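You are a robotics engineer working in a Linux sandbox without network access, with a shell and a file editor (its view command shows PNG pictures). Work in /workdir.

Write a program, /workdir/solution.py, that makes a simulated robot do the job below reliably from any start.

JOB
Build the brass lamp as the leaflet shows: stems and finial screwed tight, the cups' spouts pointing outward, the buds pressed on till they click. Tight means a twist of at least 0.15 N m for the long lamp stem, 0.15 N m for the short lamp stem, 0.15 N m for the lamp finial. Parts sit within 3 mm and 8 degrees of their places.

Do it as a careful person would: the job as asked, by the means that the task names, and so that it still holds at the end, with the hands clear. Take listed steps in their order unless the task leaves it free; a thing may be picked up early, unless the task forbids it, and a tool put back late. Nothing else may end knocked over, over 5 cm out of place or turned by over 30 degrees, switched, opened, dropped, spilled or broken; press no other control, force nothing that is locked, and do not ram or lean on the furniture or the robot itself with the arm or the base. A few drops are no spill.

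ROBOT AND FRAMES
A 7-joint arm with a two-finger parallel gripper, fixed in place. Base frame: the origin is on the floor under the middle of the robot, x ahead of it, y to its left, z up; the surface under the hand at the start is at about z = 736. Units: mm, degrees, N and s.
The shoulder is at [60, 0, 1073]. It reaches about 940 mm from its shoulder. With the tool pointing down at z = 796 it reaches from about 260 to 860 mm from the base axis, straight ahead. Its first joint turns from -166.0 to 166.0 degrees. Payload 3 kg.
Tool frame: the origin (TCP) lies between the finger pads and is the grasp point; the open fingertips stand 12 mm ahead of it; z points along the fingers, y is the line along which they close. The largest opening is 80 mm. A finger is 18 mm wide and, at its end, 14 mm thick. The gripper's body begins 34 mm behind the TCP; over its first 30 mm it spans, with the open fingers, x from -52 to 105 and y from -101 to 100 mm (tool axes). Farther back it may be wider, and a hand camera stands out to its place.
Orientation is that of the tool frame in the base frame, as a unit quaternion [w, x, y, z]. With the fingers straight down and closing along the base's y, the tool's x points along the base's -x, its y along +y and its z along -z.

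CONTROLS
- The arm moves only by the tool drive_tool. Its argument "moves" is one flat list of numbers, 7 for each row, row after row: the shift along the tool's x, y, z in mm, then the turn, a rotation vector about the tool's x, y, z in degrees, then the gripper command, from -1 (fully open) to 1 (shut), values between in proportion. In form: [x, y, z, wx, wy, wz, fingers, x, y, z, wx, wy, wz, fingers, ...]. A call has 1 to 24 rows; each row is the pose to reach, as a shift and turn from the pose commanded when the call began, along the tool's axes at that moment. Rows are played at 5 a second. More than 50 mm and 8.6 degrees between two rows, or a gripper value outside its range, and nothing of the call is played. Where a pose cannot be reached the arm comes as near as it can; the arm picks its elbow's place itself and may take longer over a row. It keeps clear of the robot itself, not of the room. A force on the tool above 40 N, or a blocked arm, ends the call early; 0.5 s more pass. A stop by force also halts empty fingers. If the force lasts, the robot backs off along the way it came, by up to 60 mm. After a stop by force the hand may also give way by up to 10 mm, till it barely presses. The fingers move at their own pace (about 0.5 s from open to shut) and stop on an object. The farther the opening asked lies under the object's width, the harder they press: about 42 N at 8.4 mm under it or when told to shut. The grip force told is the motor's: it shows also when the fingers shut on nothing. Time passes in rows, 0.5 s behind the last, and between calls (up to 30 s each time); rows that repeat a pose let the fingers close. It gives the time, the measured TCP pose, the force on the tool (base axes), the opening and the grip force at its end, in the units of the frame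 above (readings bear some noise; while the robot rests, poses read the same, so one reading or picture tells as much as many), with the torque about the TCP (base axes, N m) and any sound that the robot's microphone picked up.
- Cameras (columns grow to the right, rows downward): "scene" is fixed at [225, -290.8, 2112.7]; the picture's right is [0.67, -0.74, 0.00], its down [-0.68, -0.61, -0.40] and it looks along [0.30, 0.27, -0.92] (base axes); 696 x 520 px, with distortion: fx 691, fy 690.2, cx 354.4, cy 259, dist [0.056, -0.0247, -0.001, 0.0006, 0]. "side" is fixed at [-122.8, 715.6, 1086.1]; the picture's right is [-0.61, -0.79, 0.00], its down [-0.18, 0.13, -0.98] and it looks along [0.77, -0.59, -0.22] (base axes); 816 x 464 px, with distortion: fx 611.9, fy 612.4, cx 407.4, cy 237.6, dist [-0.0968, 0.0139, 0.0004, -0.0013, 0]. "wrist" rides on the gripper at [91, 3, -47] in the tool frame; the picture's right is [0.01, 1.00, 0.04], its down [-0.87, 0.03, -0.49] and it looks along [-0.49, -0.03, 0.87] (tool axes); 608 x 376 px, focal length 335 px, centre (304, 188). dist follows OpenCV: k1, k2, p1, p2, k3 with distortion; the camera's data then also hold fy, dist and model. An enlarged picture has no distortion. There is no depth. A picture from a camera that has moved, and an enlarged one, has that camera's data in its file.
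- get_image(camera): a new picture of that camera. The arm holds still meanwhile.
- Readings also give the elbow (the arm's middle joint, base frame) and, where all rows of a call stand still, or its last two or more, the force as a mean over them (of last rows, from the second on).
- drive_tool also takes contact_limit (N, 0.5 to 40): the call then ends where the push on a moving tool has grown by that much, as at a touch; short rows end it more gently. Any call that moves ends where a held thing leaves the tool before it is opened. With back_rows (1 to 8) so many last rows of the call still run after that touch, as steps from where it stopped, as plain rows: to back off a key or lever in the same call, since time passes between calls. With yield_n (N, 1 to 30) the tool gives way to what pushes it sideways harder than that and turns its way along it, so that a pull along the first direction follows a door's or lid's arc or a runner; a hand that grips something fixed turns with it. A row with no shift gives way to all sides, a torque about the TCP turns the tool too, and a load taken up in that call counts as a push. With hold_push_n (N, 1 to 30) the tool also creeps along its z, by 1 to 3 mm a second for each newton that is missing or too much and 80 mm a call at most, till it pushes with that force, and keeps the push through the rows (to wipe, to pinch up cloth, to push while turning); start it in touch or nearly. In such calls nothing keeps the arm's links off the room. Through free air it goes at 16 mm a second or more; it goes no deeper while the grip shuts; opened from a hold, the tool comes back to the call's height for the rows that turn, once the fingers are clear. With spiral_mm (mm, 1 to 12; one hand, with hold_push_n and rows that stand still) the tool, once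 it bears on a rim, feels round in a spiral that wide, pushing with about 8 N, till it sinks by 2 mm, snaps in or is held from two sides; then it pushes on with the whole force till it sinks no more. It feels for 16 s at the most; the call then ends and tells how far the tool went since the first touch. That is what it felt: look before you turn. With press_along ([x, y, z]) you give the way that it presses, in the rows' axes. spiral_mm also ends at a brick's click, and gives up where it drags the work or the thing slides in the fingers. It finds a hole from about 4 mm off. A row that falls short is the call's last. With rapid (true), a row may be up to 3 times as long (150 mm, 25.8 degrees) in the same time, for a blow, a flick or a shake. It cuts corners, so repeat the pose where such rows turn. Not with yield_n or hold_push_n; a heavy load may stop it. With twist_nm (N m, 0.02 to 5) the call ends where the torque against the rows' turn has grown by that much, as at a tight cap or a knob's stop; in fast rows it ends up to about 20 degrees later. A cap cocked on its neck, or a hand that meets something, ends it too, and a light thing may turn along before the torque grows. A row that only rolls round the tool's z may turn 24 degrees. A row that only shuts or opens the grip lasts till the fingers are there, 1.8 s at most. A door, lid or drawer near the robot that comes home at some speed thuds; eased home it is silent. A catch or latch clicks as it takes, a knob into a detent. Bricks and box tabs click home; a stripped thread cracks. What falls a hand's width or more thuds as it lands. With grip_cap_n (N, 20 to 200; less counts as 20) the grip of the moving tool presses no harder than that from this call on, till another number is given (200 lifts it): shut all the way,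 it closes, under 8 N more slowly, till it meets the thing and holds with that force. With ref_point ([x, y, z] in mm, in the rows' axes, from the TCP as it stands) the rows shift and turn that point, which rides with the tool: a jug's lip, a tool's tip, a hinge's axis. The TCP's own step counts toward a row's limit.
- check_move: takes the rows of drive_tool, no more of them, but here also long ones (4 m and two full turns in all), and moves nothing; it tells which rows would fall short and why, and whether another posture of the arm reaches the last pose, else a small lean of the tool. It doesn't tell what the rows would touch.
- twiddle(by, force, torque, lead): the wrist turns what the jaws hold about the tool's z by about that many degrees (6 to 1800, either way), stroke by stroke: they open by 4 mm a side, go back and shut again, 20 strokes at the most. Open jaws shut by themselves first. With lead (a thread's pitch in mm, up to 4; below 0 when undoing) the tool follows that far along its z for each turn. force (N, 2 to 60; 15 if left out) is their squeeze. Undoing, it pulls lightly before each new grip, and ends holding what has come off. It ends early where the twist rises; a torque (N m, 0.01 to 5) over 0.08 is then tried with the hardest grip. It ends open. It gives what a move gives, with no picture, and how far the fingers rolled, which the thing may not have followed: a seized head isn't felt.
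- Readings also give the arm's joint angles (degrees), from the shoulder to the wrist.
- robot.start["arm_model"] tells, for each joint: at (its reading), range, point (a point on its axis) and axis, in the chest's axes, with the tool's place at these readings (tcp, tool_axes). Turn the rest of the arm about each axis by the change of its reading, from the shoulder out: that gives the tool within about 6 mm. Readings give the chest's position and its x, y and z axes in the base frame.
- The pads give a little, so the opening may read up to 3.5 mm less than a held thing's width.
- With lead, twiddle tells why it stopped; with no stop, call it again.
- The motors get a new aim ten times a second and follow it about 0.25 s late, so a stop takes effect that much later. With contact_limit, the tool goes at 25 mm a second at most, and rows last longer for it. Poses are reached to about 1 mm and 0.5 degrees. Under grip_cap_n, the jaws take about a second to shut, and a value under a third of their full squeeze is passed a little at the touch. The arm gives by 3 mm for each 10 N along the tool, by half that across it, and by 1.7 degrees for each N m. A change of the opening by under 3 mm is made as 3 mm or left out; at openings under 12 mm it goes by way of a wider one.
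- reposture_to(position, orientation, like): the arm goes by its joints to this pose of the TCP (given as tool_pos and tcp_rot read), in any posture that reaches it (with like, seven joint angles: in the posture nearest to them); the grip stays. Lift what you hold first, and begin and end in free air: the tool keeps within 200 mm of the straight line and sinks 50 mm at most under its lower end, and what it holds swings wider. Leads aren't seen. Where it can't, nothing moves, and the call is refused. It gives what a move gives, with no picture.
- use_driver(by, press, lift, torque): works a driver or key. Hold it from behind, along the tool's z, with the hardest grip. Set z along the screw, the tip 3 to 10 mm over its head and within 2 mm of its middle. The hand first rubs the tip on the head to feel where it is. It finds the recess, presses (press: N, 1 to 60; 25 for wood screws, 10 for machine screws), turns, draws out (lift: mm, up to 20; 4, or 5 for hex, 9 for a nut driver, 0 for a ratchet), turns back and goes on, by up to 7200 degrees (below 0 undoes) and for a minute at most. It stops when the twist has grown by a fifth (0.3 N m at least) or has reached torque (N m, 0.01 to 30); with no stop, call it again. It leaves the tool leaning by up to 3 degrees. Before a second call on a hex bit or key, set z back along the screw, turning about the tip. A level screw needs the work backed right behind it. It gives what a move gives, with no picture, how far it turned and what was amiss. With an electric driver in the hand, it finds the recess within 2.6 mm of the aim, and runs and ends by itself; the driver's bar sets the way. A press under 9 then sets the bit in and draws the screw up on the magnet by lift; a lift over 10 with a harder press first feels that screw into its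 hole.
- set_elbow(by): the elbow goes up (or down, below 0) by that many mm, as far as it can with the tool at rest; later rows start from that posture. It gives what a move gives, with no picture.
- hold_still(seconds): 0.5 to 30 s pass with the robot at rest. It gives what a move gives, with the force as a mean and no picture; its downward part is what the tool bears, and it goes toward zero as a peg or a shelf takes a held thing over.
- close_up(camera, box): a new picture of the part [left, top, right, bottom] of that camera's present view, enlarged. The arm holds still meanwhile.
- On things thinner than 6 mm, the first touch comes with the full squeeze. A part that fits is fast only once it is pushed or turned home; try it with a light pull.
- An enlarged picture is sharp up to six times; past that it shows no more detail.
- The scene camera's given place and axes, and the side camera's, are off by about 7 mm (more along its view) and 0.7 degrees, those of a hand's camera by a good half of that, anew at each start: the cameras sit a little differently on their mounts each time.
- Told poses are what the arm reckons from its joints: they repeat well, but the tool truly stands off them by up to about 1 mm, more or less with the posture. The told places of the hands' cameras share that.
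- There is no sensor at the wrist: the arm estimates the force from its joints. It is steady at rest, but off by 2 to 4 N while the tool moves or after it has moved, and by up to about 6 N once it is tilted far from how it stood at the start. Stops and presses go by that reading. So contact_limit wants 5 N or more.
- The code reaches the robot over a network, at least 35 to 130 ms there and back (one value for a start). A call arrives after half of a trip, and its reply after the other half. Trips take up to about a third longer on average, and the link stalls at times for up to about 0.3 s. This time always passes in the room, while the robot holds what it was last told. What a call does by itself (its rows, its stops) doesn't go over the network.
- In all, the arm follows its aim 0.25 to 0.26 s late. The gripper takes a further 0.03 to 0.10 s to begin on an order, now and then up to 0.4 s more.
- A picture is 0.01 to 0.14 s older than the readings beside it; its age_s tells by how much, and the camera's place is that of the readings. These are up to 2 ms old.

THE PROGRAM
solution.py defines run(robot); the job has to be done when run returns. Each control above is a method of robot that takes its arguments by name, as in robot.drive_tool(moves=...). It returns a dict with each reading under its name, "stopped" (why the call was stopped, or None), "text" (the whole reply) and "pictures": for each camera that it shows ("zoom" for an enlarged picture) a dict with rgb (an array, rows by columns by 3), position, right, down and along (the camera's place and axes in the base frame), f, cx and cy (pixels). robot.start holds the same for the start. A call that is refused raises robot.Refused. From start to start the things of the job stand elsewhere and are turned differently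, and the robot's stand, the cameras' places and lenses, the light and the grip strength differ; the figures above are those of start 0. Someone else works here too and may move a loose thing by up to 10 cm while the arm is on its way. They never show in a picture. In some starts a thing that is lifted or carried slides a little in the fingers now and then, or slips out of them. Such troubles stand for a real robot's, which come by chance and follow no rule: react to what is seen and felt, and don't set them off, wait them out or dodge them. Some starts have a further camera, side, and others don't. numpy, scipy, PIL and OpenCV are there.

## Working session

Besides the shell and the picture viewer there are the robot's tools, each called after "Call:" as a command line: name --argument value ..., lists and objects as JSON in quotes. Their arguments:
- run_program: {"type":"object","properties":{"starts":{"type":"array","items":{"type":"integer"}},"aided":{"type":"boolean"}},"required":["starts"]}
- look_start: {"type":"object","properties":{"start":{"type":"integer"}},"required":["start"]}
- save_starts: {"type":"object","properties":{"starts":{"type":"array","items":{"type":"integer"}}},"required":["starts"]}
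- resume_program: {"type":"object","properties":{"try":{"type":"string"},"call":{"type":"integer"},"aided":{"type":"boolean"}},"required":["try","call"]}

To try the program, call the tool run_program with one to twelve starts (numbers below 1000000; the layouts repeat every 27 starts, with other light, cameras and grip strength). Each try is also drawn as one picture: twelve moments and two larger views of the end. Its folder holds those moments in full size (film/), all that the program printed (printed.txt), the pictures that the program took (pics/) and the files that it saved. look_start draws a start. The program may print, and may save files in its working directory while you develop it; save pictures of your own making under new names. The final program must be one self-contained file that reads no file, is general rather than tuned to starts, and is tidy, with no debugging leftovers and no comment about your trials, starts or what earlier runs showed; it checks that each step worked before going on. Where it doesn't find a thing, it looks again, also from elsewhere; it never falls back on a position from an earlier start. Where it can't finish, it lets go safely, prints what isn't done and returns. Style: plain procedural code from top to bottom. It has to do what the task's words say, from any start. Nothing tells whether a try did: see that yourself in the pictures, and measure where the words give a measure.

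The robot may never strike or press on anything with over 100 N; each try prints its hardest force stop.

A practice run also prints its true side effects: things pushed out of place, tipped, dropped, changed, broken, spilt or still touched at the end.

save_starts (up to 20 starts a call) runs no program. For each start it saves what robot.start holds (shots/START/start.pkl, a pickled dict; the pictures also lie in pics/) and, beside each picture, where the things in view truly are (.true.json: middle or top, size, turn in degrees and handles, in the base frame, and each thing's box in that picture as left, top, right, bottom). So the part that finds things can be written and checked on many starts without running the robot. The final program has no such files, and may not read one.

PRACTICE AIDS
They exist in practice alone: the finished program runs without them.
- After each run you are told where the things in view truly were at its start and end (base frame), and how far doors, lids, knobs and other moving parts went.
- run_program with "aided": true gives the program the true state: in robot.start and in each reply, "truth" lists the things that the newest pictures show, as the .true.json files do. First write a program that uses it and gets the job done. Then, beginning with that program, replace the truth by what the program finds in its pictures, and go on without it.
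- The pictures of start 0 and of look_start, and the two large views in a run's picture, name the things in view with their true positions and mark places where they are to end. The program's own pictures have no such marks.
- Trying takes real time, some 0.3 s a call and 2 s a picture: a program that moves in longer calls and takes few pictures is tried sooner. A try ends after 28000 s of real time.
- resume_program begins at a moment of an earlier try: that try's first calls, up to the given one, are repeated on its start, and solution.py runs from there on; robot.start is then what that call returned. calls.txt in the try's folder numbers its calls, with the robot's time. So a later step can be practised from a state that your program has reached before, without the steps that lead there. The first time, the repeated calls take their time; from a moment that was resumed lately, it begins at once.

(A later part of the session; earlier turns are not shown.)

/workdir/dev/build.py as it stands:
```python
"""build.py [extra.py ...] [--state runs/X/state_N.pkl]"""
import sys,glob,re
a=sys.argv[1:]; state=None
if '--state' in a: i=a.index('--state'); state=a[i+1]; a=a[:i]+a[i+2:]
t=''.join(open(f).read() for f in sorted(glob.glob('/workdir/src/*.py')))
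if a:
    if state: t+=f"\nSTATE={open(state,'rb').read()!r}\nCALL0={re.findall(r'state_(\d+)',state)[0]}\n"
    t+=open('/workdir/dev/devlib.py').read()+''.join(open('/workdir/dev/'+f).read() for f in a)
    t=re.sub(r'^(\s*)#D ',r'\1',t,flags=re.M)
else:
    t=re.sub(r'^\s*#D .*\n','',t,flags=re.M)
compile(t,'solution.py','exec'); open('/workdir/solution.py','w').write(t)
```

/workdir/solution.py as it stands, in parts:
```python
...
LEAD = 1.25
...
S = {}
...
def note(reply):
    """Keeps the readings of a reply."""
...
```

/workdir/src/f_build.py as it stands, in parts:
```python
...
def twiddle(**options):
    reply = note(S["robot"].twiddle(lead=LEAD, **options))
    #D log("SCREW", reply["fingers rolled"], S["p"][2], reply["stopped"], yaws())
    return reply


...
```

```bash
cd /workdir && sed -n 1520,1950p solution.py
```

```text
    p, R = grasp["p"], grasp["R"]
    S["jaws"], S["goal"] = grasp["jaws"], grasp
    line(p - 50 * R[:, 2], R, rest=1)
    if feel_to(p, R) and np.linalg.norm(S["p"] - p) > 2:
        raise RuntimeError(f"the fingers met something on their way to the {part['kind']}")
    held = moved(part, -S["R"].T @ S["p"], S["R"].T)
    set_jaws(0)
    if S["opening"] < 8:
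        raise RuntimeError(f"the fingers missed the {part['kind']}")
    held["p"][1] = (part["p"] - p) @ R[:, 1]
    S["held"] = dict(held, taken=(p, R))
    forget(part)
    play([(p + rise * UP, R) for rise in (3, 8)] + rows_between((p + 15 * UP, R), (way_out(p, R), R), 25))
    S["goal"] = None


def swung(view):
    """The held part, swung between the pads to where it covers the most brass in a view."""
    parts = [moved(S["held"], S["p"], S["R"] @ turn("y", angle)) for angle in range(-90, 91, 5)]
    return max(parts, key=lambda part: coverage(part, [view]))


def view_of_held(sides):
    """An enlarged view of the held part. Further pictures from beside the hand's place blot out brass behind it."""
    p, R = S["aim"]
    places = [p + 25 * UP + side * R[:, 1] for side in sides]
    views = []
    for place in [q for q in places if arm_fits(q, R)[1][0] and hand_fits(q, R, points_of(S["held"]), 6)] + [p]:
        if sides:
            line(place, R, step=25)
        views.append(dict(look(points_of(in_hand()), 20), held=[]))
    hide(views, everything_but(None))
    return dict(views[-1], **{key: np.minimum.reduce([view[key] for view in views]) for key in ("level", "hidden")})


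def fit_held(view):
    """The held part as a view shows it. It is taken to have turned or swung only where a mere slide suits far worse."""
    before, axes = in_hand(), np.kron(np.eye(2), S["R"])
    best = dict(before, score=0.4)
    for start, turning, gain in ((before, [1e4, 1e4, 1e4], 1.3), (before, [30, 0.3, 0.05], 1.18),
                                 (swung(view), [30, 0.3, 0.05], 1.33)):
        hold = axes @ np.diag([0.1, 1e-4, 1e-4] + turning) @ axes.T
        part = fitted(start, [view], hold, (8, 6, 4, 3, 2, 1.5, 1))
        if part["score"] > best["score"] * gain:
            best = part
    return best


def check_hold():
    """Measures how the part sits in the fingers, and tells whether that is still much as it was taken."""
    for sides in ((), (45, -45)):
        now = fit_held(view_of_held(sides))
        steady = np.linalg.norm(now["p"] - in_hand()["p"]) < 6 and tilt_of(in_hand()["R"].T @ now["R"]) < 4
        if steady and now["score"] > 0.7:
            break
    S["held"] = moved(now, -S["R"].T @ S["p"], S["R"].T)
    return steady


def spot_is_free(spot):
    view = look()
    hide([view], everything_but(None))
    return all(apart(patch["place"], spot) > 35 + patch["size"] / 2 for patch in patches(view))


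def set_down():
    """Sets the held part down on a free spot and sees how it rests."""
    for _ in range(3):
        S["goal"] = option = plan_set_down()
        p, R = option["p"], option["R"]
        draw_map()
        travel(p + 70 * UP, R)
        if check_hold():
            if spot_is_free(option["spot"]):
                break
            S["failed"].append(option)
    part = as_left(option)
    if not feel_to(p + 12 * UP, R):
        feel_to(p - 30 * UP, R, step=2)
    if abs(S["p"][2] - p[2]) > 12 and not S["upset"]:
        raise RuntimeError(f"the {part['kind']} didn't come down on the table")
    S["goal"] = None
    let_go(option["jaws"])
    S["parts"].append(part)
    line(S["aim"][0] + 15 * UP, step=8)
    line(way_out(p, R), R, step=25)
    look_round(p, R, middle_of(part))


def let_go(opening):
    S["held"] = None
    set_jaws(opening)


# ---------------------------------------------------------------- building

def check_lamp(views, spins=(0,)):
    """Measures where the lamp stands and how it is turned."""
    hide(views, S["parts"])
    lamp = best_spin(S["lamp"], views, spins)
    p = np.append(lamp["p"][:2], S["table"])
    p, R = fit(SHAPES["lamp"], p, lamp["R"], views, RESTING, (8, 6, 4, 3, 2, 1.5, 1.5))
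    lamp = dict(lamp, p=p, R=R if len(S["built"]) > STEPS.index("branch") else S["lamp"]["R"])
    if agreement(lamp, views) < 0.5:
        raise RuntimeError("the lamp doesn't stand as it did")
    S["lamp"] = lamp


def look_from_above():
    draw_map()
    top = S["lamp"]["p"] + min(points_of(S["lamp"])[:, 2].max() - S["table"], 140) * UP
    views = [view for pitch, around in ((5, -80), (22, 0), (5, 85)) for view in go_and_look(top, pitch, 230, around)]
    if not views:
        raise RuntimeError("the lamp is out of reach")
    return views


def relocate_lamp():
    """Finds the lamp anew, in case it has been moved."""
    draw_map()
    views = [view for around in (-20, 20) for view in go_and_look(S["lamp"]["p"] + 60 * UP, 38, 400, around)]
    if not find_lamp(views) and not find_lamp(overview()):
        raise RuntimeError("the lamp isn't to be seen")
    check_lamp(look_from_above(), range(-8, 9, 4))


def free_stud():
    """The heights of the root and the tip of what stands free of the lamp's topmost stud."""
    return next(SEATS[kind] for kind in STEPS[len(S["built"]):] if kind not in ("cup", "bud"))


def portable():
    """Whether enough of that stud stands free for the pads to bear the lamp's weight."""
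    return np.ptp(free_stud()) > 25


def stud_grip(lamp):
    return grip_pose(lamp["p"] + (free_stud()[1] - 22) * UP, np.eye(3), bearing(lamp["p"]) + 180, 0)


def move_lamp():
    """Carries the lamp by its topmost stud, low over the table, to a place where it suits the work better."""
    spot, lift = plan_lamp_move()
    S["jaws"] = 80
    check_lamp(look_from_above())
    lamp = dict(S["lamp"], p=spot, R=turn("z", bearing(spot) - bearing(S["lamp"]["p"])) @ S["lamp"]["R"])
    (p, R), (there, turned) = stud_grip(S["lamp"]), stud_grip(lamp)
    S["jaws"] = 24
    travel(p + 60 * UP, R)
    if feel_to(p, R) and S["p"][2] > p[2] + 2:
        raise RuntimeError("the fingers met something over the lamp")
    set_jaws(0)
    S["checked"] = 0
    weight = -line(p + lift * UP, R, step=3, rest=6)["ft_force"][2]
    if weight < 12 or feel_to(there + lift * UP, turned):
        feel_to(np.append(S["p"][:2], p[2]), step=2)
        raise RuntimeError("the lamp didn't come along")
    S["lamp"] = lamp
    feel_to(there - 3 * UP, step=1.5)
    set_jaws(24)
    line(there + 70 * UP, step=20)
    check_lamp(look_from_above(), range(-8, 9, 4))


def over_seat(place):
    return in_hand()["p"][2] - on_lamp(place)["p"][2]


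def withstands_pull():
    """Whether a light pull leaves the held part where it is."""
    height = S["p"][2]
    line(S["p"] + 2.5 * UP)
    return feel_to(S["p"] + 15 * UP, step=1.5) and S["p"][2] < height + 4


def slip_on(place):
    """Lowers the held part over its stud or pin, feeling for the hole if it stays high, and starts its thread."""
    kind = place["kind"]
    seat, tip = SEATS[kind]
    p, R = mount_pose(place, S["held"])
    if not feel_to(p + (tip - seat + 3) * UP, R, step=4):
        feel_to(p - 5 * UP, R, step=2)
    for width, limit in ((3, 3), (5, max(3, LEAD * THREADS.get(kind, 0) + 1.5))):
        if limit < over_seat(place) < tip - seat + 4:
            play([S["aim"]], rest=4, hold_push_n=9, spiral_mm=width, press_along=(-S["R"][2]).tolist())
    if kind in THREADS:
        turned = mount_pose(dict(place, R=turn("z", -60) @ place["R"]), S["held"])
        line(S["p"] + turned[0] - p, turned[1], hold_push_n=8)
    if over_seat(place) > 3 and not (kind in (*THREADS, "bud") and withstands_pull()):
        raise RuntimeError(f"the {kind} didn't go on")


def clicked():
    return "snap" in S["heard"] or "click" in S["heard"]


def press_home(place):
    """Presses a bud, harder each time, till it clicks: first in the grip, then with a fingertip on its point."""
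    for force in (13, 18):
        if not clicked():
            play([S["aim"]], rest=6, hold_push_n=force)
    let_go(27)
    if not clicked():
        point = on_lamp(place)["p"] + 33 * UP + 6 * S["R"][:, 1]
        line(S["aim"][0] + 45 * UP)
        set_jaws(0)
        line(point + 12 * UP)
        feel_to(point - 2 * UP, step=2)
        for force in (20, 25, 30):
            if not clicked():
                play([S["aim"]], rest=6, hold_push_n=force)
    return clicked()


def twiddle(**options):
    reply = note(S["robot"].twiddle(lead=LEAD, **options))
    return reply


def screw_tight(kind):
    """Turns a threaded part down, and tells whether it came tight. A stop before the thread's end doesn't count."""
    play([S["aim"]], rest=5, hold_push_n=3)
    S["held"], rolled = None, 0
    for _ in range(6):
        reply = twiddle(by=1800, torque=0.25)
        rolled += reply["fingers rolled"]
        if S["opening"] < 8:
            raise RuntimeError(f"the {kind} came off its stud")
        if "torque" in (reply["stopped"] or "") and rolled > 360 * THREADS[kind] - 220:
            twiddle(by=20, force=60, torque=0.35)
            return True
    return False


def record(built):
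    S["built"] = built
    SHAPES["lamp"] = SHAPES["foot"] + [piece for place in built for piece in pieces_of(place)]


def mount():
    """Puts the held part on the lamp and makes it fast. Keeps hold of it if it has shifted in the fingers."""
    draw_map()
    places = mountings(S["held"])
    if not places:
        return
    place, kind = places[0], S["held"]["kind"]
    seat, tip = SEATS[kind]
    p, R = mount_pose(place, S["held"])
    above = p + (tip - seat + 75) * UP
    beside = [above + side * R[:, 1] for side in (120, -120) if kind in ("cup", "bud")]
    travel(min((q for q in beside if arm_fits(q, R)[1][0]), key=lambda q: apart(q, S["p"]), default=above), R)
    if not check_hold():
        return
    line(above, R)
    views = [look()]
    check_lamp(views)
    p, R = mount_pose(place, S["held"])
    line(p + (tip - seat + 50) * UP, R, step=25)
    if feel_to(p + (tip - seat + 12) * UP, R):
        raise RuntimeError(f"the {kind} met something over the lamp")
    check_lamp(views + [look()])
    S["heard"] = ""
    slip_on(place)
    place = dict(place, held=S["held"], fast=True)
    if kind in THREADS:
        place["fast"] = screw_tight(kind)
        let_go(44)
    elif kind == "bud":
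        place["fast"] = press_home(place)
    else:
        let_go(S["opening"] + 14)
    record(S["built"] + [place])
    line(S["aim"][0] + 70 * UP, step=20)


def measure_twists():
    """Measures from above by how much the cups and the bowl are turned amiss."""
    S["jaws"] = 80
    views = look_from_above()
    check_lamp(views, range(-36, 36, 4))
    for place in S["built"]:
        kind, others = place["kind"], [other for other in S["built"] if other is not place]
        if kind in ("cup", "bowl"):
            hide(views, S["parts"] + [on_lamp(other) for other in others] + [dict(S["lamp"], kind="foot")])
            measure = coverage if kind == "cup" else agreement
            part = best_spin(on_lamp(place), views, range(0, PERIODS[kind], 6), measure)
            R = fit(SHAPES[kind], part["p"], part["R"], views, RESTING, (3, 2, 1.5, 1.5))[1]
            place["twist"] = wrap(heading(R[:, 0]) - heading(on_lamp(place)["R"][:, 0]), PERIODS[kind])
            if kind == "cup" and coverage(part, views) < 0:
                record(others)
                raise RuntimeError("a cup isn't on its arm")


def turn_back(place):
    """Takes a cup or the bowl where it sits, as it was held before, and turns it back by its twist."""
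    p, R = mount_pose(place, place["held"])
    S["jaws"] = UPRIGHT_GRIPS[place["kind"]][1] + 12
    travel(p + 80 * UP, R)
    check_lamp([look()])
    p, R = mount_pose(place, place["held"])
    line(p + 40 * UP, R, step=20)
    if not feel_to(p + UP, R):
        opening = S["jaws"]
        set_jaws(0)
        p, R = mount_pose(dict(place, R=turn("z", -np.clip(place["twist"], -25, 25)) @ place["R"]), place["held"])
        line(p + UP, R, rest=1)
        set_jaws(opening)
    line(p + 70 * UP, step=20)


def true_up():
    """Checks the lamp, and rights the cups and the bowl for as long as nothing above them is in the hand's way."""
    last = S["built"][-1]["kind"]
    for attempt in range(3):
        measure_twists()
        crooked = [place for place in S["built"] if place["kind"] == {"bud": "cup"}.get(last, last)
                   and abs(place.get("twist", 0)) > 3 + attempt]
        if not crooked or attempt == 2:
            break
        for place in crooked:
            turn_back(place)
    S["checked"] = len(S["built"])


def get_clear():
    """Backs the hand out after a mishap."""
    if not S["held"] or S["opening"] < 8:
        let_go(min(S["opening"] + 6, 80))
    if S["p"][2] < S["table"] + 270:
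        feel_to(S["p"] + (70 * UP if S["held"] else 10 * UP - 60 * S["R"][:, 2]))


def begin(robot):
    S.update(robot=robot, heard="", held=None, jaws=80, table=740.0, lamp=None, parts=[], goal=None, failed=[],
             checked=0, leeway=LEEWAY, stale=True, upset=False, calibrated=False)
    S.update({name: blank() for name in ("floor", "blue", "pegs", "leaflets", "off mats")})
    record([])
    note(robot.start)
    learn_arm(robot.start)
    learn_camera(robot.start["pictures"]["wrist"])
    glimpse_mats(robot.start["pictures"]["scene"])


def recover():
    """After a mishap: frees the hand, finds the lamp again and sets down what is still held."""
    get_clear()
    if S["calibrated"]:
        relocate_lamp()
    if S["held"]:
        set_down()
    S["upset"], S["stale"] = False, True


def make_room():
    """For parts that are due but can't be taken: they are looked for anew, and the hand may go farther past the mats.

    If that hasn't helped and they lie close to the lamp, the lamp has to go aside.
    """
    due = due_parts()
    shut_in = any(apart(middle_of(part), S["lamp"]["p"]) < LAMP_ROOM - 15 for part in due)
    if shut_in and S["leeway"] > LEEWAY and portable():
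        move_lamp()
    for part in due:
        forget(part)
    S["leeway"] += 50
    raise RuntimeError(f"the hand couldn't get at the {due[0]['kind']}")


def advance():
    """Does the next thing: checks a finished step, or takes a part and mounts it or sets it down ready for that."""
    if S["upset"]:
        recover()
    done = len(S["built"])
    if done != S["checked"] and STEPS[done - 1] not in STEPS[done:]:
        return true_up()
    if S["stale"]:
        survey()
    if reach_of(S["lamp"]["p"]) > 710 and portable():
        return move_lamp()
    if done <= STEPS.index("branch"):
        S["lamp"]["R"] = turn("z", bearing(S["lamp"]["p"]) + 9)
    plan = choose_part()
    if not plan:
        return make_room()
    part, grasp = plan[0], close_in(*plan)
    pick_up(part, grasp)
    if part["kind"] == STEPS[done] and not grasp["regrasps"]:
        mount()
    if S["held"]:
        set_down()


def withdraw():
    """Leaves the hand empty and away from the lamp."""
    if S["upset"]:
        get_clear()
    draw_map()
    if S["held"]:
        p, R = S["held"]["taken"]
        travel(p + 60 * UP, R)
        feel_to(p - 10 * UP, R, step=3)
        let_go(S["opening"] + 9)
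        line(way_out(p, R), R, step=20)
    travel(*rest_pose())


def shortcomings():
    left = [f"a {kind} isn't mounted" for kind in STEPS[len(S["built"]):]]
    left += [f"a {place['kind']} may not be fast" for place in S["built"] if not place["fast"]]
    return left + [f"a {place['kind']} is turned amiss" for place in S["built"]
                   if abs(place.get("twist", 0) + BOWL_DRAG * (place["kind"] == "bowl")) > 8]


def run(robot):
    begin(robot)
    patience = PATIENCE
    while S["checked"] < len(STEPS) and patience > 0:
        done = len(S["built"])
        try:
            advance()
        except (RuntimeError, robot.Refused) as mishap:
            print("Trying again:", mishap)
            S["failed"] += [S["goal"]] if S["goal"] else []
            S["upset"], S["goal"] = True, None
        patience = PATIENCE if len(S["built"]) > done else patience - (3 if S["upset"] else 1)
    try:
        withdraw()
    except (RuntimeError, robot.Refused) as mishap:
        print("The hand stays where it is:", mishap)
    print("Not done: " + "; ".join(shortcomings()) if shortcomings() else "The lamp is built.")
```

```bash
cd /workdir && grep -n -A5 '^def twiddle' src/*.py; tail -30 runs/032_start157/printed.txt | cut -c1-220; python3 -m pyflakes solution.py 2>&1 | head
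```

```text
src/f_build.py:272:def twiddle(**options):
src/f_build.py-273-    reply = note(S["robot"].twiddle(lead=LEAD, **options))
src/f_build.py-274-    #D log("SCREW", reply["fingers rolled"], S["p"][2], reply["stopped"], yaws())
src/f_build.py-275-    return reply
src/f_build.py-276-
src/f_build.py-277-
Trying again: the hand couldn't get at the finial
Trying again: the hand couldn't get at the finial
Trying again: the hand couldn't get at the finial
Trying again: the hand couldn't get at the finial
Trying again: the hand couldn't get at the finial
Trying again: the hand couldn't get at the finial
Trying again: the hand couldn't get at the finial
Trying again: the hand couldn't get at the finial
Trying again: the hand couldn't get at the finial
Trying again: the hand couldn't get at the finial
Trying again: the hand couldn't get at the finial
Trying again: the hand couldn't get at the finial
Not done: a finial isn't mounted
python3.13: No module named pyflakes
```

```bash
cd /workdir && python3 - <<'E'
f='src/f_build.py'; t=open(f).read()
a=t.index('def twiddle(**options):'); b=t.index('def screw_tight')
t=t[:a]+t[b:]
t=t.replace('reply = twiddle(by=1800, torque=0.25)','reply = note(S["robot"].twiddle(by=1800, torque=0.25, lead=LEAD))')
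t=t.replace('            twiddle(by=20, force=60, torque=0.35)','            note(S["robot"].twiddle(by=20, force=60, torque=0.35, lead=LEAD))')
open(f,'w').write(t)
E
python3 dev/build.py && grep -n 'twiddle' solution.py && python3 - <<'E'
import ast,re,collections
t=open('/workdir/solution.py').read(); tree=ast.parse(t)
names=collections.Counter(n.id for n in ast.walk(tree) if isinstance(n,ast.Name) and isinstance(n.ctx,ast.Load))
for n in tree.body:
    if isinstance(n,ast.FunctionDef):
        if not names[n.name]: print('unused func',n.name)
        loads={x.id for x in ast.walk(n) if isinstance(x,ast.Name) and isinstance(x.ctx,ast.Load)}
        for x in ast.walk(n):
            if isinstance(x,ast.Name) and isinstance(x.ctx,ast.Store) and x.id not in loads and x.id!='_': print('unused local',n.name,x.id)
            if isinstance(x,ast.arg) and x.arg not in loads: print('unused arg',n.name,x.arg)
    if isinstance(n,ast.Assign):
        for x in n.targets:
            if isinstance(x,ast.Name) and not names[x.id]: print('unused const',x.id)
    if isinstance(n,(ast.Import,ast.ImportFrom)):
        for a in n.names:
            if not names[a.asname or a.name]: print('unused import',a.name)
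print([i for i,l in enumerate(t.splitlines(),1) if len(l)>120], re.findall(r'truth|open\(|pickle|start \d|trial',t))
E
cp solution.py dev/final_v2.py
```

```text
1739:        reply = note(S["robot"].twiddle(by=1800, torque=0.25, lead=LEAD))
1744:            note(S["robot"].twiddle(by=20, force=60, torque=0.35, lead=LEAD))
unused func run
[] []
```

Call:
run_program --starts '[174,175,176,177,178,179,180,181,182,183,184,185]'

```text
start 174: the program ran to its end; ended at 1747 s after 931 calls; force stops 0; side effects: none; picture: runs/033_start174/film.png
truly, at the start (base frame, mm): lamp foot middle [326.0, 627.0, 780.0], turned 160.0 degrees; round drip dish middle [558.0, 614.0, 762.0], turned 147.0 degrees; five-armed lamp branch middle [61.0, 818.0, 770.0], turned -53.0 degrees; five-lipped oil bowl middle [744.0, 538.0, 763.0], turned 72.0 degrees; spouted oil cup middle [459.0, 404.0, 762.0], turned -175.0 degrees; spouted oil cup middle [544.0, 353.0, 762.0], turned 172.0 degrees; spouted oil cup middle [559.0, 245.0, 754.0], turned 157.0 degrees; spouted oil cup middle [457.0, 508.0, 762.0], turned -6.0 degrees; spouted oil cup middle [659.0, 293.0, 754.0], turned -104.0 degrees; long lamp stem middle [152.0, 553.0, 761.0], turned 172.0 degrees; short lamp stem middle [188.0, 694.0, 791.0], turned -148.0 degrees; lamp finial middle [408.0, 761.0, 760.0], turned -118.0 degrees; lamp bud middle [643.0, 450.0, 762.0], turned -98.0 degrees; lamp bud middle [533.0, 541.0, 765.0], turned 147.0 degrees; lamp bud middle [575.0, 514.0, 765.0], turned 147.0 degrees; lamp bud middle [617.0, 486.0, 765.0], turned 147.0 degrees
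truly, at the end (base frame, mm): lamp foot middle [323.0, 623.0, 780.0], turned 144.0 degrees; round drip dish middle [324.0, 623.0, 794.0], turned 135.0 degrees; five-armed lamp branch middle [318.0, 618.0, 877.0], turned 126.0 degrees; five-lipped oil bowl middle [322.0, 622.0, 935.0], turned -160.0 degrees; spouted oil cup middle [347.0, 549.0, 880.0], turned -72.0 degrees; spouted oil cup middle [261.0, 667.0, 880.0], turned 144.0 degrees; spouted oil cup middle [347.0, 696.0, 880.0], turned 72.0 degrees; spouted oil cup middle [261.0, 577.0, 880.0], turned -143.0 degrees; spouted oil cup middle [400.0, 622.0, 880.0], turned 0.0 degrees; long lamp stem middle [323.0, 623.0, 847.0], turned -103.0 degrees; short lamp stem middle [323.0, 623.0, 918.0], turned 100.0 degrees; lamp finial middle [323.0, 623.0, 970.0], turned -48.0 degrees; lamp bud middle [346.0, 691.0, 895.0], turned 82.0 degrees; lamp bud middle [265.0, 665.0, 895.0], turned 12.0 degrees; lamp bud middle [265.0, 580.0, 895.0], turned 33.0 degrees; lamp bud middle [346.0, 554.0, 895.0], turned -147.0 degrees
Trying again: the finial isn't where it was
Trying again: the long stem left the fingers
Trying again: the finial left the fingers
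The lamp is built.

start 175: the program ran to its end; ended at 1476 s after 783 calls; force stops 0; side effects: none; picture: runs/033_start175/film.png
truly, at the start (base frame, mm): lamp foot middle [564.0, 390.0, 773.0], turned 132.0 degrees; round drip dish middle [783.0, 311.0, 756.0], turned 127.0 degrees; five-armed lamp branch middle [360.0, 705.0, 763.0], turned -176.0 degrees; five-lipped oil bowl middle [917.0, 195.0, 756.0], turned 139.0 degrees; spouted oil cup middle [494.0, 109.0, 747.0], turned 115.0 degrees; spouted oil cup middle [740.0, -49.0, 747.0], turned -48.0 degrees; spouted oil cup middle [687.0, 67.0, 755.0], turned 30.0 degrees; spouted oil cup middle [688.0, 205.0, 755.0], turned 130.0 degrees; spouted oil cup middle [566.0, 16.0, 747.0], turned -63.0 degrees; long lamp stem middle [374.0, 419.0, 755.0], turned 154.0 degrees; short lamp stem middle [468.0, 532.0, 784.0], turned 14.0 degrees; lamp finial middle [685.0, 453.0, 754.0], turned 64.0 degrees; lamp bud middle [705.0, 291.0, 759.0], turned 127.0 degrees; lamp bud middle [618.0, 235.0, 756.0], turned 13.0 degrees; lamp bud middle [582.0, 292.0, 747.0], turned -52.0 degrees; lamp bud middle [796.0, 172.0, 759.0], turned 127.0 degrees
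truly, at the end (base frame, mm): lamp foot middle [562.0, 388.0, 773.0], turned 132.0 degrees; round drip dish middle [562.0, 388.0, 788.0], turned 141.0 degrees; five-armed lamp branch middle [555.0, 387.0, 870.0], turned 96.0 degrees; five-lipped oil bowl middle [563.0, 388.0, 928.0], turned 24.0 degrees; spouted oil cup middle [531.0, 458.0, 873.0], turned 114.0 degrees; spouted oil cup middle [485.0, 380.0, 873.0], turned -174.0 degrees; spouted oil cup middle [620.0, 440.0, 873.0], turned 41.0 degrees; spouted oil cup middle [546.0, 312.0, 873.0], turned -102.0 degrees; spouted oil cup middle [629.0, 349.0, 873.0], turned -31.0 degrees; long lamp stem middle [562.0, 388.0, 841.0], turned -164.0 degrees; short lamp stem middle [562.0, 388.0, 911.0], turned -74.0 degrees; lamp finial middle [562.0, 388.0, 963.0], turned -73.0 degrees; lamp bud middle [624.0, 351.0, 888.0], turned 178.0 degrees; lamp bud middle [533.0, 454.0, 888.0], turned 101.0 degrees; lamp bud middle [490.0, 381.0, 888.0], turned 141.0 degrees; lamp bud middle [546.0, 318.0, 888.0], turned -152.0 degrees
The lamp is built.

start 176: the program ran to its end; ended at 1682 s after 859 calls; force stops 0; side effects: none; picture: runs/033_start176/film.png
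truly, at the start (base frame, mm): lamp foot middle [211.0, 625.0, 781.0], turned 164.0 degrees; round drip dish middle [424.0, 698.0, 763.0], turned 166.0 degrees; five-armed lamp branch middle [-121.0, 796.0, 771.0], turned -159.0 degrees; five-lipped oil bowl middle [604.0, 702.0, 764.0], turned 31.0 degrees; spouted oil cup middle [350.0, 513.0, 763.0], turned -59.0 degrees; spouted oil cup middle [591.0, 415.0, 757.0], turned -12.0 degrees; spouted oil cup middle [521.0, 456.0, 763.0], turned -91.0 degrees; spouted oil cup middle [371.0, 583.0, 763.0], turned 174.0 degrees; spouted oil cup middle [634.0, 517.0, 755.0], turned 178.0 degrees; long lamp stem middle [70.0, 542.0, 763.0], turned 99.0 degrees; short lamp stem middle [-42.0, 694.0, 768.0], turned 176.0 degrees; lamp finial middle [72.0, 778.0, 770.0], turned 20.0 degrees; lamp bud middle [376.0, 633.0, 766.0], turned 166.0 degrees; lamp bud middle [433.0, 578.0, 763.0], turned 29.0 degrees; lamp bud middle [303.0, 557.0, 755.0], turned -98.0 degrees; lamp bud middle [558.0, 633.0, 763.0], turned 19.0 degrees
truly, at the end (base frame, mm): lamp foot middle [208.0, 619.0, 781.0], turned 150.0 degrees; round drip dish middle [208.0, 620.0, 795.0], turned 118.0 degrees; five-armed lamp branch middle [203.0, 623.0, 878.0], turned 60.0 degrees; five-lipped oil bowl middle [208.0, 620.0, 936.0], turned -82.0 degrees; spouted oil cup middle [151.0, 568.0, 881.0], turned -138.0 degrees; spouted oil cup middle [142.0, 658.0, 881.0], turned 150.0 degrees; spouted oil cup middle [286.0, 628.0, 881.0], turned 7.0 degrees; spouted oil cup middle [224.0, 696.0, 881.0], turned 79.0 degrees; spouted oil cup middle [240.0, 549.0, 881.0], turned -66.0 degrees; long lamp stem middle [208.0, 619.0, 848.0], turned 44.0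 degrees; short lamp stem middle [208.0, 619.0, 919.0], turned -38.0 degrees; lamp finial middle [208.0, 619.0, 971.0], turned -174.0 degrees; lamp bud middle [238.0, 554.0, 896.0], turned -132.0 degrees; lamp bud middle [223.0, 690.0, 896.0], turned 60.0 degrees; lamp bud middle [280.0, 628.0, 896.0], turned -48.0 degrees; lamp bud middle [146.0, 655.0, 896.0], turned -30.0 degrees
The lamp is built.

start 177: the program ran to its end; ended at 1811 s after 1328 calls; force stops 0; side effects: none; picture: runs/033_start177/film.png
truly, at the start (base frame, mm): lamp foot middle [561.0, 116.0, 767.0], turned -21.0 degrees; round drip dish middle [761.0, 8.0, 749.0], turned 105.0 degrees; five-armed lamp branch middle [528.0, 535.0, 757.0], turned -32.0 degrees; five-lipped oil bowl middle [805.0, -167.0, 750.0], turned 76.0 degrees; spouted oil cup middle [463.0, -88.0, 741.0], turned 5.0 degrees; spouted oil cup middle [567.0, -154.0, 749.0], turned -20.0 degrees; spouted oil cup middle [648.0, -83.0, 749.0], turned 14.0 degrees; spouted oil cup middle [620.0, -11.0, 749.0], turned -3.0 degrees; spouted oil cup middle [695.0, -278.0, 741.0], turned 161.0 degrees; long lamp stem middle [443.0, 304.0, 757.0], turned -78.0 degrees; short lamp stem middle [501.0, 371.0, 754.0], turned 152.0 degrees; lamp finial middle [725.0, 193.0, 747.0], turned -19.0 degrees; lamp bud middle [680.0, 19.0, 752.0], turned 105.0 degrees; lamp bud middle [705.0, -167.0, 749.0], turned -28.0 degrees; lamp bud middle [729.0, -206.0, 749.0], turned -69.0 degrees; lamp bud middle [719.0, -126.0, 752.0], turned 105.0 degrees
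truly, at the end (base frame, mm): lamp foot middle [561.0, 116.0, 767.0], turned -21.0 degrees; round drip dish middle [561.0, 116.0, 781.0], turned 81.0 degrees; five-armed lamp branch middle [528.0, 535.0, 757.0], turned -32.0 degrees; five-lipped oil bowl middle [805.0, -167.0, 750.0], turned 76.0 degrees; spouted oil cup middle [463.0, -88.0, 741.0], turned 5.0 degrees; spouted oil cup middle [567.0, -154.0, 749.0], turned -20.0 degrees; spouted oil cup middle [648.0, -83.0, 749.0], turned 14.0 degrees; spouted oil cup middle [620.0, -11.0, 749.0], turned -3.0 degrees; spouted oil cup middle [695.0, -278.0, 741.0], turned 161.0 degrees; long lamp stem middle [443.0, 304.0, 757.0], turned -78.0 degrees; short lamp stem middle [501.0, 371.0, 754.0], turned 152.0 degrees; lamp finial middle [725.0, 193.0, 747.0], turned -19.0 degrees; lamp bud middle [680.0, 19.0, 752.0], turned 105.0 degrees; lamp bud middle [706.0, -169.0, 749.0], turned -86.0 degrees; lamp bud middle [727.0, -207.0, 749.0], turned -149.0 degrees; lamp bud middle [719.0, -126.0, 752.0], turned 105.0 degrees
Trying again: the dish left the fingers
Trying again: no dish is to be found
Trying again: no dish is to be found
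Trying again: no dish is to be found
Trying again: no dish is to be found
Trying again: no dish is to be found
Trying again: no dish is to be found
Trying again: no dish is to be found
Trying again: no dish is to be found
Trying again: no dish is to be found
Trying again: no dish is to be found
Trying again: no dish is to be found
Not done: a dish isn't mounted; a long stem isn't mounted; a branch isn't mounted; a short stem isn't mounted; a cup isn't mounted; a cup isn't mounted; a cup isn't mounted; a cup isn't mounted; a cup isn't mounted; a bud isn't mounted; a bud isn't mounted; a bud isn't mounted; a bud isn't mounted; a bud isn't mounted; a bowl isn't mounted; a finial isn't mounted

start 178: the program ran to its end; ended at 1618 s after 800 calls; force stops 0; side effects: none; picture: runs/033_start178/film.png
truly, at the start (base frame, mm): lamp foot middle [609.0, 83.0, 768.0], turned 96.0 degrees; round drip dish middle [768.0, -98.0, 750.0], turned 93.0 degrees; five-armed lamp branch middle [674.0, 426.0, 758.0], turned -137.0 degrees; five-lipped oil bowl middle [827.0, -283.0, 751.0], turned -144.0 degrees; spouted oil cup middle [393.0, -158.0, 742.0], turned -150.0 degrees; spouted oil cup middle [628.0, -343.0, 742.0], turned -82.0 degrees; spouted oil cup middle [609.0, -257.0, 750.0], turned -168.0 degrees; spouted oil cup middle [577.0, -187.0, 750.0], turned -177.0 degrees; spouted oil cup middle [445.0, -275.0, 742.0], turned -51.0 degrees; long lamp stem middle [440.0, 231.0, 750.0], turned 24.0 degrees; short lamp stem middle [626.0, 297.0, 779.0], turned 3.0 degrees; lamp finial middle [702.0, 227.0, 749.0], turned 39.0 degrees; lamp bud middle [595.0, -39.0, 750.0], turned -76.0 degrees; lamp bud middle [711.0, -284.0, 750.0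], turned -138.0 degrees; lamp bud middle [539.0, -57.0, 750.0], turned -171.0 degrees; lamp bud middle [662.0, -219.0, 750.0], turned 16.0 degrees
truly, at the end (base frame, mm): lamp foot middle [607.0, 80.0, 768.0], turned 92.0 degrees; round drip dish middle [607.0, 81.0, 782.0], turned 132.0 degrees; five-armed lamp branch middle [602.0, 75.0, 865.0], turned 137.0 degrees; five-lipped oil bowl middle [606.0, 81.0, 923.0], turned 137.0 degrees; spouted oil cup middle [616.0, 157.0, 868.0], turned 83.0 degrees; spouted oil cup middle [537.0, 113.0, 868.0], turned 156.0 degrees; spouted oil cup middle [644.0, 13.0, 868.0], turned -60.0 degrees; spouted oil cup middle [554.0, 24.0, 868.0], turned -132.0 degrees; spouted oil cup middle [682.0, 95.0, 868.0], turned 11.0 degrees; long lamp stem middle [607.0, 80.0, 835.0], turned -99.0 degrees; short lamp stem middle [607.0, 80.0, 906.0], turned -115.0 degrees; lamp finial middle [607.0, 80.0, 958.0], turned -97.0 degrees; lamp bud middle [642.0, 17.0, 883.0], turned -85.0 degrees; lamp bud middle [615.0, 152.0, 883.0], turned 50.0 degrees; lamp bud middle [558.0, 27.0, 883.0], turned -126.0 degrees; lamp bud middle [677.0, 94.0, 883.0], turned 32.0 degrees
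The lamp is built.

start 179: the program ran to its end; ended at 1539 s after 792 calls; force stops 0; side effects: none; picture: runs/033_start179/film.png
truly, at the start (base frame, mm): lamp foot middle [541.0, 21.0, 764.0], turned 97.0 degrees; round drip dish middle [770.0, -170.0, 746.0], turned 100.0 degrees; five-armed lamp branch middle [597.0, 372.0, 754.0], turned -179.0 degrees; five-lipped oil bowl middle [784.0, -370.0, 747.0], turned -96.0 degrees; spouted oil cup middle [471.0, -245.0, 738.0], turned 89.0 degrees; spouted oil cup middle [625.0, -390.0, 746.0], turned -83.0 degrees; spouted oil cup middle [430.0, -343.0, 738.0], turned 134.0 degrees; spouted oil cup middle [590.0, -214.0, 746.0], turned -148.0 degrees; spouted oil cup middle [614.0, -462.0, 738.0], turned 146.0 degrees; long lamp stem middle [429.0, 143.0, 746.0], turned 113.0 degrees; short lamp stem middle [601.0, 190.0, 775.0], turned -1.0 degrees; lamp finial middle [763.0, -19.0, 744.0], turned 117.0 degrees; lamp bud middle [676.0, -355.0, 746.0], turned 171.0 degrees; lamp bud middle [664.0, -266.0, 746.0], turned -90.0 degrees; lamp bud middle [774.0, -297.0, 746.0], turned -50.0 degrees; lamp bud middle [717.0, -300.0, 749.0], turned 100.0 degrees
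truly, at the end (base frame, mm): lamp foot middle [540.0, 21.0, 764.0], turned 85.0 degrees; round drip dish middle [541.0, 21.0, 778.0], turned 59.0 degrees; five-armed lamp branch middle [535.0, 16.0, 860.0], turned 131.0 degrees; five-lipped oil bowl middle [540.0, 21.0, 919.0], turned -156.0 degrees; spouted oil cup middle [557.0, 96.0, 864.0], turned 78.0 degrees; spouted oil cup middle [474.0, 60.0, 864.0], turned 149.0 degrees; spouted oil cup middle [617.0, 28.0, 864.0], turned 5.0 degrees; spouted oil cup middle [571.0, -50.0, 864.0], turned -66.0 degrees; spouted oil cup middle [482.0, -30.0, 864.0], turned -139.0 degrees; long lamp stem middle [540.0, 21.0, 831.0], turned 146.0 degrees; short lamp stem middle [540.0, 21.0, 902.0], turned -123.0 degrees; lamp finial middle [540.0, 21.0, 954.0], turned 70.0 degrees; lamp bud middle [556.0, 91.0, 878.0], turned 111.0 degrees; lamp bud middle [486.0, -27.0, 878.0], turned -149.0 degrees; lamp bud middle [569.0, -45.0, 878.0], turned 89.0 degrees; lamp bud middle [479.0, 58.0, 878.0], turned -10.0 degrees
Trying again: the fingers missed the dish
The lamp is built.

start 180: the program ran to its end; ended at 1655 s after 866 calls; force stops 0; side effects: none; picture: runs/033_start180/film.png
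truly, at the start (base frame, mm): lamp foot middle [585.0, 42.0, 773.0], turned -168.0 degrees; round drip dish middle [727.0, -143.0, 755.0], turned 90.0 degrees; five-armed lamp branch middle [640.0, 439.0, 762.0], turned 53.0 degrees; five-lipped oil bowl middle [766.0, -303.0, 756.0], turned -38.0 degrees; spouted oil cup middle [514.0, -148.0, 755.0], turned 77.0 degrees; spouted oil cup middle [561.0, -237.0, 755.0], turned 156.0 degrees; spouted oil cup middle [500.0, -250.0, 755.0], turned 135.0 degrees; spouted oil cup middle [389.0, -114.0, 747.0], turned 132.0 degrees; spouted oil cup middle [583.0, -399.0, 747.0], turned -125.0 degrees; long lamp stem middle [458.0, 278.0, 755.0], turned -94.0 degrees; short lamp stem middle [616.0, 264.0, 760.0], turned 46.0 degrees; lamp finial middle [744.0, 209.0, 761.0], turned -71.0 degrees; lamp bud middle [574.0, -112.0, 755.0], turned 60.0 degrees; lamp bud middle [658.0, -319.0, 755.0], turned 2.0 degrees; lamp bud middle [491.0, -51.0, 747.0], turned 103.0 degrees; lamp bud middle [651.0, -261.0, 758.0], turned 90.0 degrees
truly, at the end (base frame, mm): lamp foot middle [582.0, 41.0, 773.0], turned -173.0 degrees; round drip dish middle [582.0, 41.0, 787.0], turned 113.0 degrees; five-armed lamp branch middle [577.0, 44.0, 869.0], turned 59.0 degrees; five-lipped oil bowl middle [582.0, 40.0, 928.0], turned -155.0 degrees; spouted oil cup middle [659.0, 48.0, 873.0], turned 5.0 degrees; spouted oil cup middle [525.0, -10.0, 873.0], turned -138.0 degrees; spouted oil cup middle [613.0, -30.0, 873.0], turned -67.0 degrees; spouted oil cup middle [600.0, 116.0, 873.0], turned 78.0 degrees; spouted oil cup middle [516.0, 80.0, 873.0], turned 149.0 degrees; long lamp stem middle [582.0, 41.0, 840.0], turned -22.0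 degrees; short lamp stem middle [582.0, 41.0, 911.0], turned -102.0 degrees; lamp finial middle [582.0, 41.0, 963.0], turned 150.0 degrees; lamp bud middle [611.0, -25.0, 887.0], turned -51.0 degrees; lamp bud middle [599.0, 111.0, 887.0], turned -129.0 degrees; lamp bud middle [529.0, -7.0, 887.0], turned -4.0 degrees; lamp bud middle [521.0, 78.0, 887.0], turned -16.0 degrees
Trying again: the bud left the fingers
The lamp is built.

start 181: the program ran to its end; ended at 1583 s after 845 calls; force stops 0; side effects: none; picture: runs/033_start181/film.png
truly, at the start (base frame, mm): lamp foot middle [531.0, 319.0, 764.0], turned -120.0 degrees; round drip dish middle [785.0, 234.0, 747.0], turned 123.0 degrees; five-armed lamp branch middle [466.0, 703.0, 754.0], turned 39.0 degrees; five-lipped oil bowl middle [926.0, 91.0, 747.0], turned 38.0 degrees; spouted oil cup middle [608.0, 125.0, 746.0], turned -50.0 degrees; spouted oil cup middle [662.0, 52.0, 746.0], turned 78.0 degrees; spouted oil cup middle [674.0, -60.0, 742.0], turned 162.0 degrees; spouted oil cup middle [639.0, 191.0, 746.0], turned 103.0 degrees; spouted oil cup middle [755.0, -11.0, 746.0], turned 152.0 degrees; long lamp stem middle [367.0, 343.0, 746.0], turned -80.0 degrees; short lamp stem middle [485.0, 504.0, 775.0], turned 86.0 degrees; lamp finial middle [607.0, 576.0, 753.0], turned -115.0 degrees; lamp bud middle [591.0, 186.0, 747.0], turned -2.0 degrees; lamp bud middle [751.0, 81.0, 747.0], turned -146.0 degrees; lamp bud middle [857.0, 63.0, 747.0], turned -176.0 degrees; lamp bud middle [663.0, 255.0, 739.0], turned 128.0 degrees
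truly, at the end (base frame, mm): lamp foot middle [527.0, 317.0, 764.0], turned -135.0 degrees; round drip dish middle [527.0, 317.0, 779.0], turned 80.0 degrees; five-armed lamp branch middle [533.0, 312.0, 861.0], turned -126.0 degrees; five-lipped oil bowl middle [526.0, 316.0, 919.0], turned -126.0 degrees; spouted oil cup middle [450.0, 317.0, 864.0], turned 180.0 degrees; spouted oil cup middle [503.0, 390.0, 864.0], turned 108.0 degrees; spouted oil cup middle [590.0, 361.0, 864.0], turned 36.0 degrees; spouted oil cup middle [589.0, 271.0, 864.0], turned -36.0 degrees; spouted oil cup middle [503.0, 243.0, 864.0], turned -109.0 degrees; long lamp stem middle [527.0, 317.0, 832.0], turned 4.0 degrees; short lamp stem middle [527.0, 317.0, 902.0], turned -25.0 degrees; lamp finial middle [527.0, 317.0, 955.0], turned 108.0 degrees; lamp bud middle [505.0, 248.0, 879.0], turned -120.0 degrees; lamp bud middle [456.0, 317.0, 879.0], turned 165.0 degrees; lamp bud middle [506.0, 385.0, 879.0], turned -47.0 degrees; lamp bud middle [586.0, 358.0, 879.0], turned -40.0 degrees
The lamp is built.

start 182: the program ran to its end; ended at 1736 s after 913 calls; force stops 0; side effects: none; picture: runs/033_start182/film.png
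truly, at the start (base frame, mm): lamp foot middle [527.0, 431.0, 778.0], turned 131.0 degrees; round drip dish middle [731.0, 354.0, 760.0], turned 127.0 degrees; five-armed lamp branch middle [350.0, 768.0, 768.0], turned -49.0 degrees; five-lipped oil bowl middle [877.0, 263.0, 760.0], turned -145.0 degrees; spouted oil cup middle [540.0, 222.0, 760.0], turned -128.0 degrees; spouted oil cup middle [608.0, 2.0, 752.0], turned -47.0 degrees; spouted oil cup middle [705.0, 14.0, 752.0], turned 165.0 degrees; spouted oil cup middle [624.0, 246.0, 760.0], turned 40.0 degrees; spouted oil cup middle [701.0, 193.0, 760.0], turned 116.0 degrees; long lamp stem middle [313.0, 511.0, 768.0], turned -168.0 degrees; short lamp stem middle [382.0, 558.0, 789.0], turned 13.0 degrees; lamp finial middle [662.0, 529.0, 758.0], turned -56.0 degrees; lamp bud middle [652.0, 334.0, 763.0], turned 127.0 degrees; lamp bud middle [518.0, 321.0, 752.0], turned -141.0 degrees; lamp bud middle [774.0, 158.0, 760.0], turned -109.0 degrees; lamp bud middle [599.0, 341.0, 760.0], turned -154.0 degrees
truly, at the end (base frame, mm): lamp foot middle [519.0, 430.0, 778.0], turned 132.0 degrees; round drip dish middle [520.0, 430.0, 792.0], turned 81.0 degrees; five-armed lamp branch middle [518.0, 422.0, 875.0], turned 171.0 degrees; five-lipped oil bowl middle [519.0, 430.0, 933.0], turned 97.0 degrees; spouted oil cup middle [588.0, 394.0, 878.0], turned -27.0 degrees; spouted oil cup middle [443.0, 418.0, 878.0], turned -171.0 degrees; spouted oil cup middle [507.0, 353.0, 878.0], turned -99.0 degrees; spouted oil cup middle [574.0, 484.0, 878.0], turned 45.0 degrees; spouted oil cup middle [484.0, 498.0, 878.0], turned 117.0 degrees; long lamp stem middle [519.0, 430.0, 845.0], turned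 -133.0 degrees; short lamp stem middle [519.0, 430.0, 916.0], turned -90.0 degrees; lamp finial middle [519.0, 430.0, 968.0], turned -59.0 degrees; lamp bud middle [448.0, 418.0, 893.0], turned 6.0 degrees; lamp bud middle [583.0, 396.0, 893.0], turned 106.0 degrees; lamp bud middle [487.0, 493.0, 893.0], turned -71.0 degrees; lamp bud middle [508.0, 358.0, 893.0], turned -82.0 degrees
Trying again: the fingers met something on their way to the long stem
Trying again: the cup left the fingers
The lamp is built.

start 183: the program ran to its end; ended at 1433 s after 721 calls; force stops 0; side effects: none; picture: runs/033_start183/film.png
truly, at the start (base frame, mm): lamp foot middle [536.0, 184.0, 775.0], turned 119.0 degrees; round drip dish middle [781.0, 40.0, 757.0], turned 105.0 degrees; five-armed lamp branch middle [561.0, 556.0, 765.0], turned -122.0 degrees; five-lipped oil bowl middle [816.0, -92.0, 758.0], turned 105.0 degrees; spouted oil cup middle [598.0, -86.0, 757.0], turned -9.0 degrees; spouted oil cup middle [457.0, -128.0, 749.0], turned -39.0 degrees; spouted oil cup middle [540.0, -230.0, 749.0], turned 151.0 degrees; spouted oil cup middle [633.0, 15.0, 757.0], turned 165.0 degrees; spouted oil cup middle [728.0, -241.0, 749.0], turned -153.0 degrees; long lamp stem middle [423.0, 347.0, 756.0], turned -94.0 degrees; short lamp stem middle [551.0, 360.0, 786.0], turned -124.0 degrees; lamp finial middle [752.0, 251.0, 755.0], turned 47.0 degrees; lamp bud middle [683.0, -80.0, 757.0], turned 48.0 degrees; lamp bud middle [713.0, 3.0, 760.0], turned 105.0 degrees; lamp bud middle [726.0, -45.0, 760.0], turned 105.0 degrees; lamp bud middle [902.0, -135.0, 752.0], turned 15.0 degrees
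truly, at the end (base frame, mm): lamp foot middle [526.0, 184.0, 775.0], turned 110.0 degrees; round drip dish middle [525.0, 184.0, 789.0], turned 142.0 degrees; five-armed lamp branch middle [522.0, 178.0, 872.0], turned 148.0 degrees; five-lipped oil bowl middle [526.0, 184.0, 930.0], turned 7.0 degrees; spouted oil cup middle [598.0, 213.0, 875.0], turned 22.0 degrees; spouted oil cup middle [521.0, 261.0, 875.0], turned 94.0 degrees; spouted oil cup middle [575.0, 125.0, 875.0], turned -50.0 degrees; spouted oil cup middle [451.0, 203.0, 875.0], turned 166.0 degrees; spouted oil cup middle [485.0, 119.0, 875.0], turned -122.0 degrees; long lamp stem middle [526.0, 184.0, 842.0], turned 20.0 degrees; short lamp stem middle [526.0, 184.0, 913.0], turned 116.0 degrees; lamp finial middle [526.0, 184.0, 965.0], turned 96.0 degrees; lamp bud middle [521.0, 256.0, 890.0], turned -84.0 degrees; lamp bud middle [456.0, 202.0, 890.0], turned -30.0 degrees; lamp bud middle [487.0, 123.0, 890.0], turned 53.0 degrees; lamp bud middle [572.0, 129.0, 890.0], turned 151.0 degrees
The lamp is built.

start 184: the program ran to its end; ended at 1827 s after 968 calls; force stops 0; side effects: none; picture: runs/033_start184/film.png
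truly, at the start (base frame, mm): lamp foot middle [598.0, 397.0, 767.0], turned 124.0 degrees; round drip dish middle [788.0, 299.0, 749.0], turned 122.0 degrees; five-armed lamp branch middle [463.0, 690.0, 757.0], turned -51.0 degrees; five-lipped oil bowl middle [890.0, 143.0, 750.0], turned 31.0 degrees; spouted oil cup middle [522.0, 147.0, 741.0], turned -85.0 degrees; spouted oil cup middle [700.0, 78.0, 749.0], turned -160.0 degrees; spouted oil cup middle [784.0, -6.0, 741.0], turned 52.0 degrees; spouted oil cup middle [668.0, 181.0, 749.0], turned -127.0 degrees; spouted oil cup middle [636.0, -22.0, 741.0], turned 154.0 degrees; long lamp stem middle [513.0, 468.0, 748.0], turned -67.0 degrees; short lamp stem middle [507.0, 539.0, 778.0], turned 7.0 degrees; lamp finial middle [683.0, 505.0, 748.0], turned 68.0 degrees; lamp bud middle [601.0, 204.0, 749.0], turned 146.0 degrees; lamp bud middle [628.0, 276.0, 749.0], turned -95.0 degrees; lamp bud middle [761.0, 201.0, 752.0], turned 122.0 degrees; lamp bud middle [771.0, 102.0, 749.0], turned -108.0 degrees
truly, at the end (base frame, mm): lamp foot middle [597.0, 394.0, 767.0], turned 124.0 degrees; round drip dish middle [597.0, 395.0, 781.0], turned 117.0 degrees; five-armed lamp branch middle [603.0, 390.0, 864.0], turned -123.0 degrees; five-lipped oil bowl middle [598.0, 394.0, 922.0], turned 21.0 degrees; spouted oil cup middle [657.0, 443.0, 867.0], turned 39.0 degrees; spouted oil cup middle [577.0, 320.0, 867.0], turned -105.0 degrees; spouted oil cup middle [570.0, 466.0, 867.0], turned 110.0 degrees; spouted oil cup middle [519.0, 390.0, 867.0], turned -177.0 degrees; spouted oil cup middle [662.0, 352.0, 867.0], turned -33.0 degrees; long lamp stem middle [597.0, 394.0, 834.0], turned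 -111.0 degrees; short lamp stem middle [597.0, 394.0, 905.0], turned -100.0 degrees; lamp finial middle [597.0, 394.0, 957.0], turned -58.0 degrees; lamp bud middle [578.0, 324.0, 882.0], turned -86.0 degrees; lamp bud middle [653.0, 439.0, 882.0], turned 109.0 degrees; lamp bud middle [525.0, 390.0, 882.0], turned 6.0 degrees; lamp bud middle [657.0, 355.0, 882.0], turned -51.0 degrees
Trying again: the finial left the fingers
Trying again: the fingers missed the bud
Trying again: the bowl left the fingers
The lamp is built.

start 185: the program ran to its end; ended at 1796 s after 1014 calls; force stops 0; side effects: none; picture: runs/033_start185/film.png
truly, at the start (base frame, mm): lamp foot middle [496.0, 443.0, 780.0], turned 153.0 degrees; round drip dish middle [741.0, 342.0, 763.0], turned 130.0 degrees; five-armed lamp branch middle [334.0, 713.0, 770.0], turned -21.0 degrees; five-lipped oil bowl middle [852.0, 223.0, 763.0], turned -76.0 degrees; spouted oil cup middle [553.0, 230.0, 762.0], turned 24.0 degrees; spouted oil cup middle [561.0, 91.0, 754.0], turned 160.0 degrees; spouted oil cup middle [673.0, 95.0, 762.0], turned -4.0 degrees; spouted oil cup middle [639.0, 170.0, 762.0], turned -41.0 degrees; spouted oil cup middle [757.0, 101.0, 762.0], turned -50.0 degrees; long lamp stem middle [305.0, 503.0, 770.0], turned -137.0 degrees; short lamp stem middle [379.0, 528.0, 791.0], turned -128.0 degrees; lamp finial middle [531.0, 614.0, 769.0], turned -11.0 degrees; lamp bud middle [663.0, 317.0, 766.0], turned 130.0 degrees; lamp bud middle [653.0, 247.0, 763.0], turned 39.0 degrees; lamp bud middle [751.0, 172.0, 763.0], turned -145.0 degrees; lamp bud middle [760.0, 203.0, 766.0], turned 130.0 degrees
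truly, at the end (base frame, mm): lamp foot middle [495.0, 442.0, 780.0], turned 154.0 degrees; round drip dish middle [496.0, 443.0, 795.0], turned 99.0 degrees; five-armed lamp branch middle [502.0, 439.0, 877.0], turned -116.0 degrees; five-lipped oil bowl middle [495.0, 443.0, 935.0], turned 173.0 degrees; spouted oil cup middle [459.0, 510.0, 880.0], turned 118.0 degrees; spouted oil cup middle [485.0, 366.0, 880.0], turned -98.0 degrees; spouted oil cup middle [550.0, 497.0, 880.0], turned 47.0 degrees; spouted oil cup middle [565.0, 408.0, 880.0], turned -25.0 degrees; spouted oil cup middle [420.0, 429.0, 880.0], turned -170.0 degrees; long lamp stem middle [495.0, 442.0, 848.0], turned 87.0 degrees; short lamp stem middle [495.0, 442.0, 918.0], turned 124.0 degrees; lamp finial middle [495.0, 442.0, 971.0], turned -58.0 degrees; lamp bud middle [425.0, 429.0, 895.0], turned 14.0 degrees; lamp bud middle [546.0, 493.0, 895.0], turned -119.0 degrees; lamp bud middle [462.0, 505.0, 895.0], turned 117.0 degrees; lamp bud middle [486.0, 370.0, 895.0], turned 166.0 degrees
Trying again: the long stem isn't where it was
The lamp is built.
```

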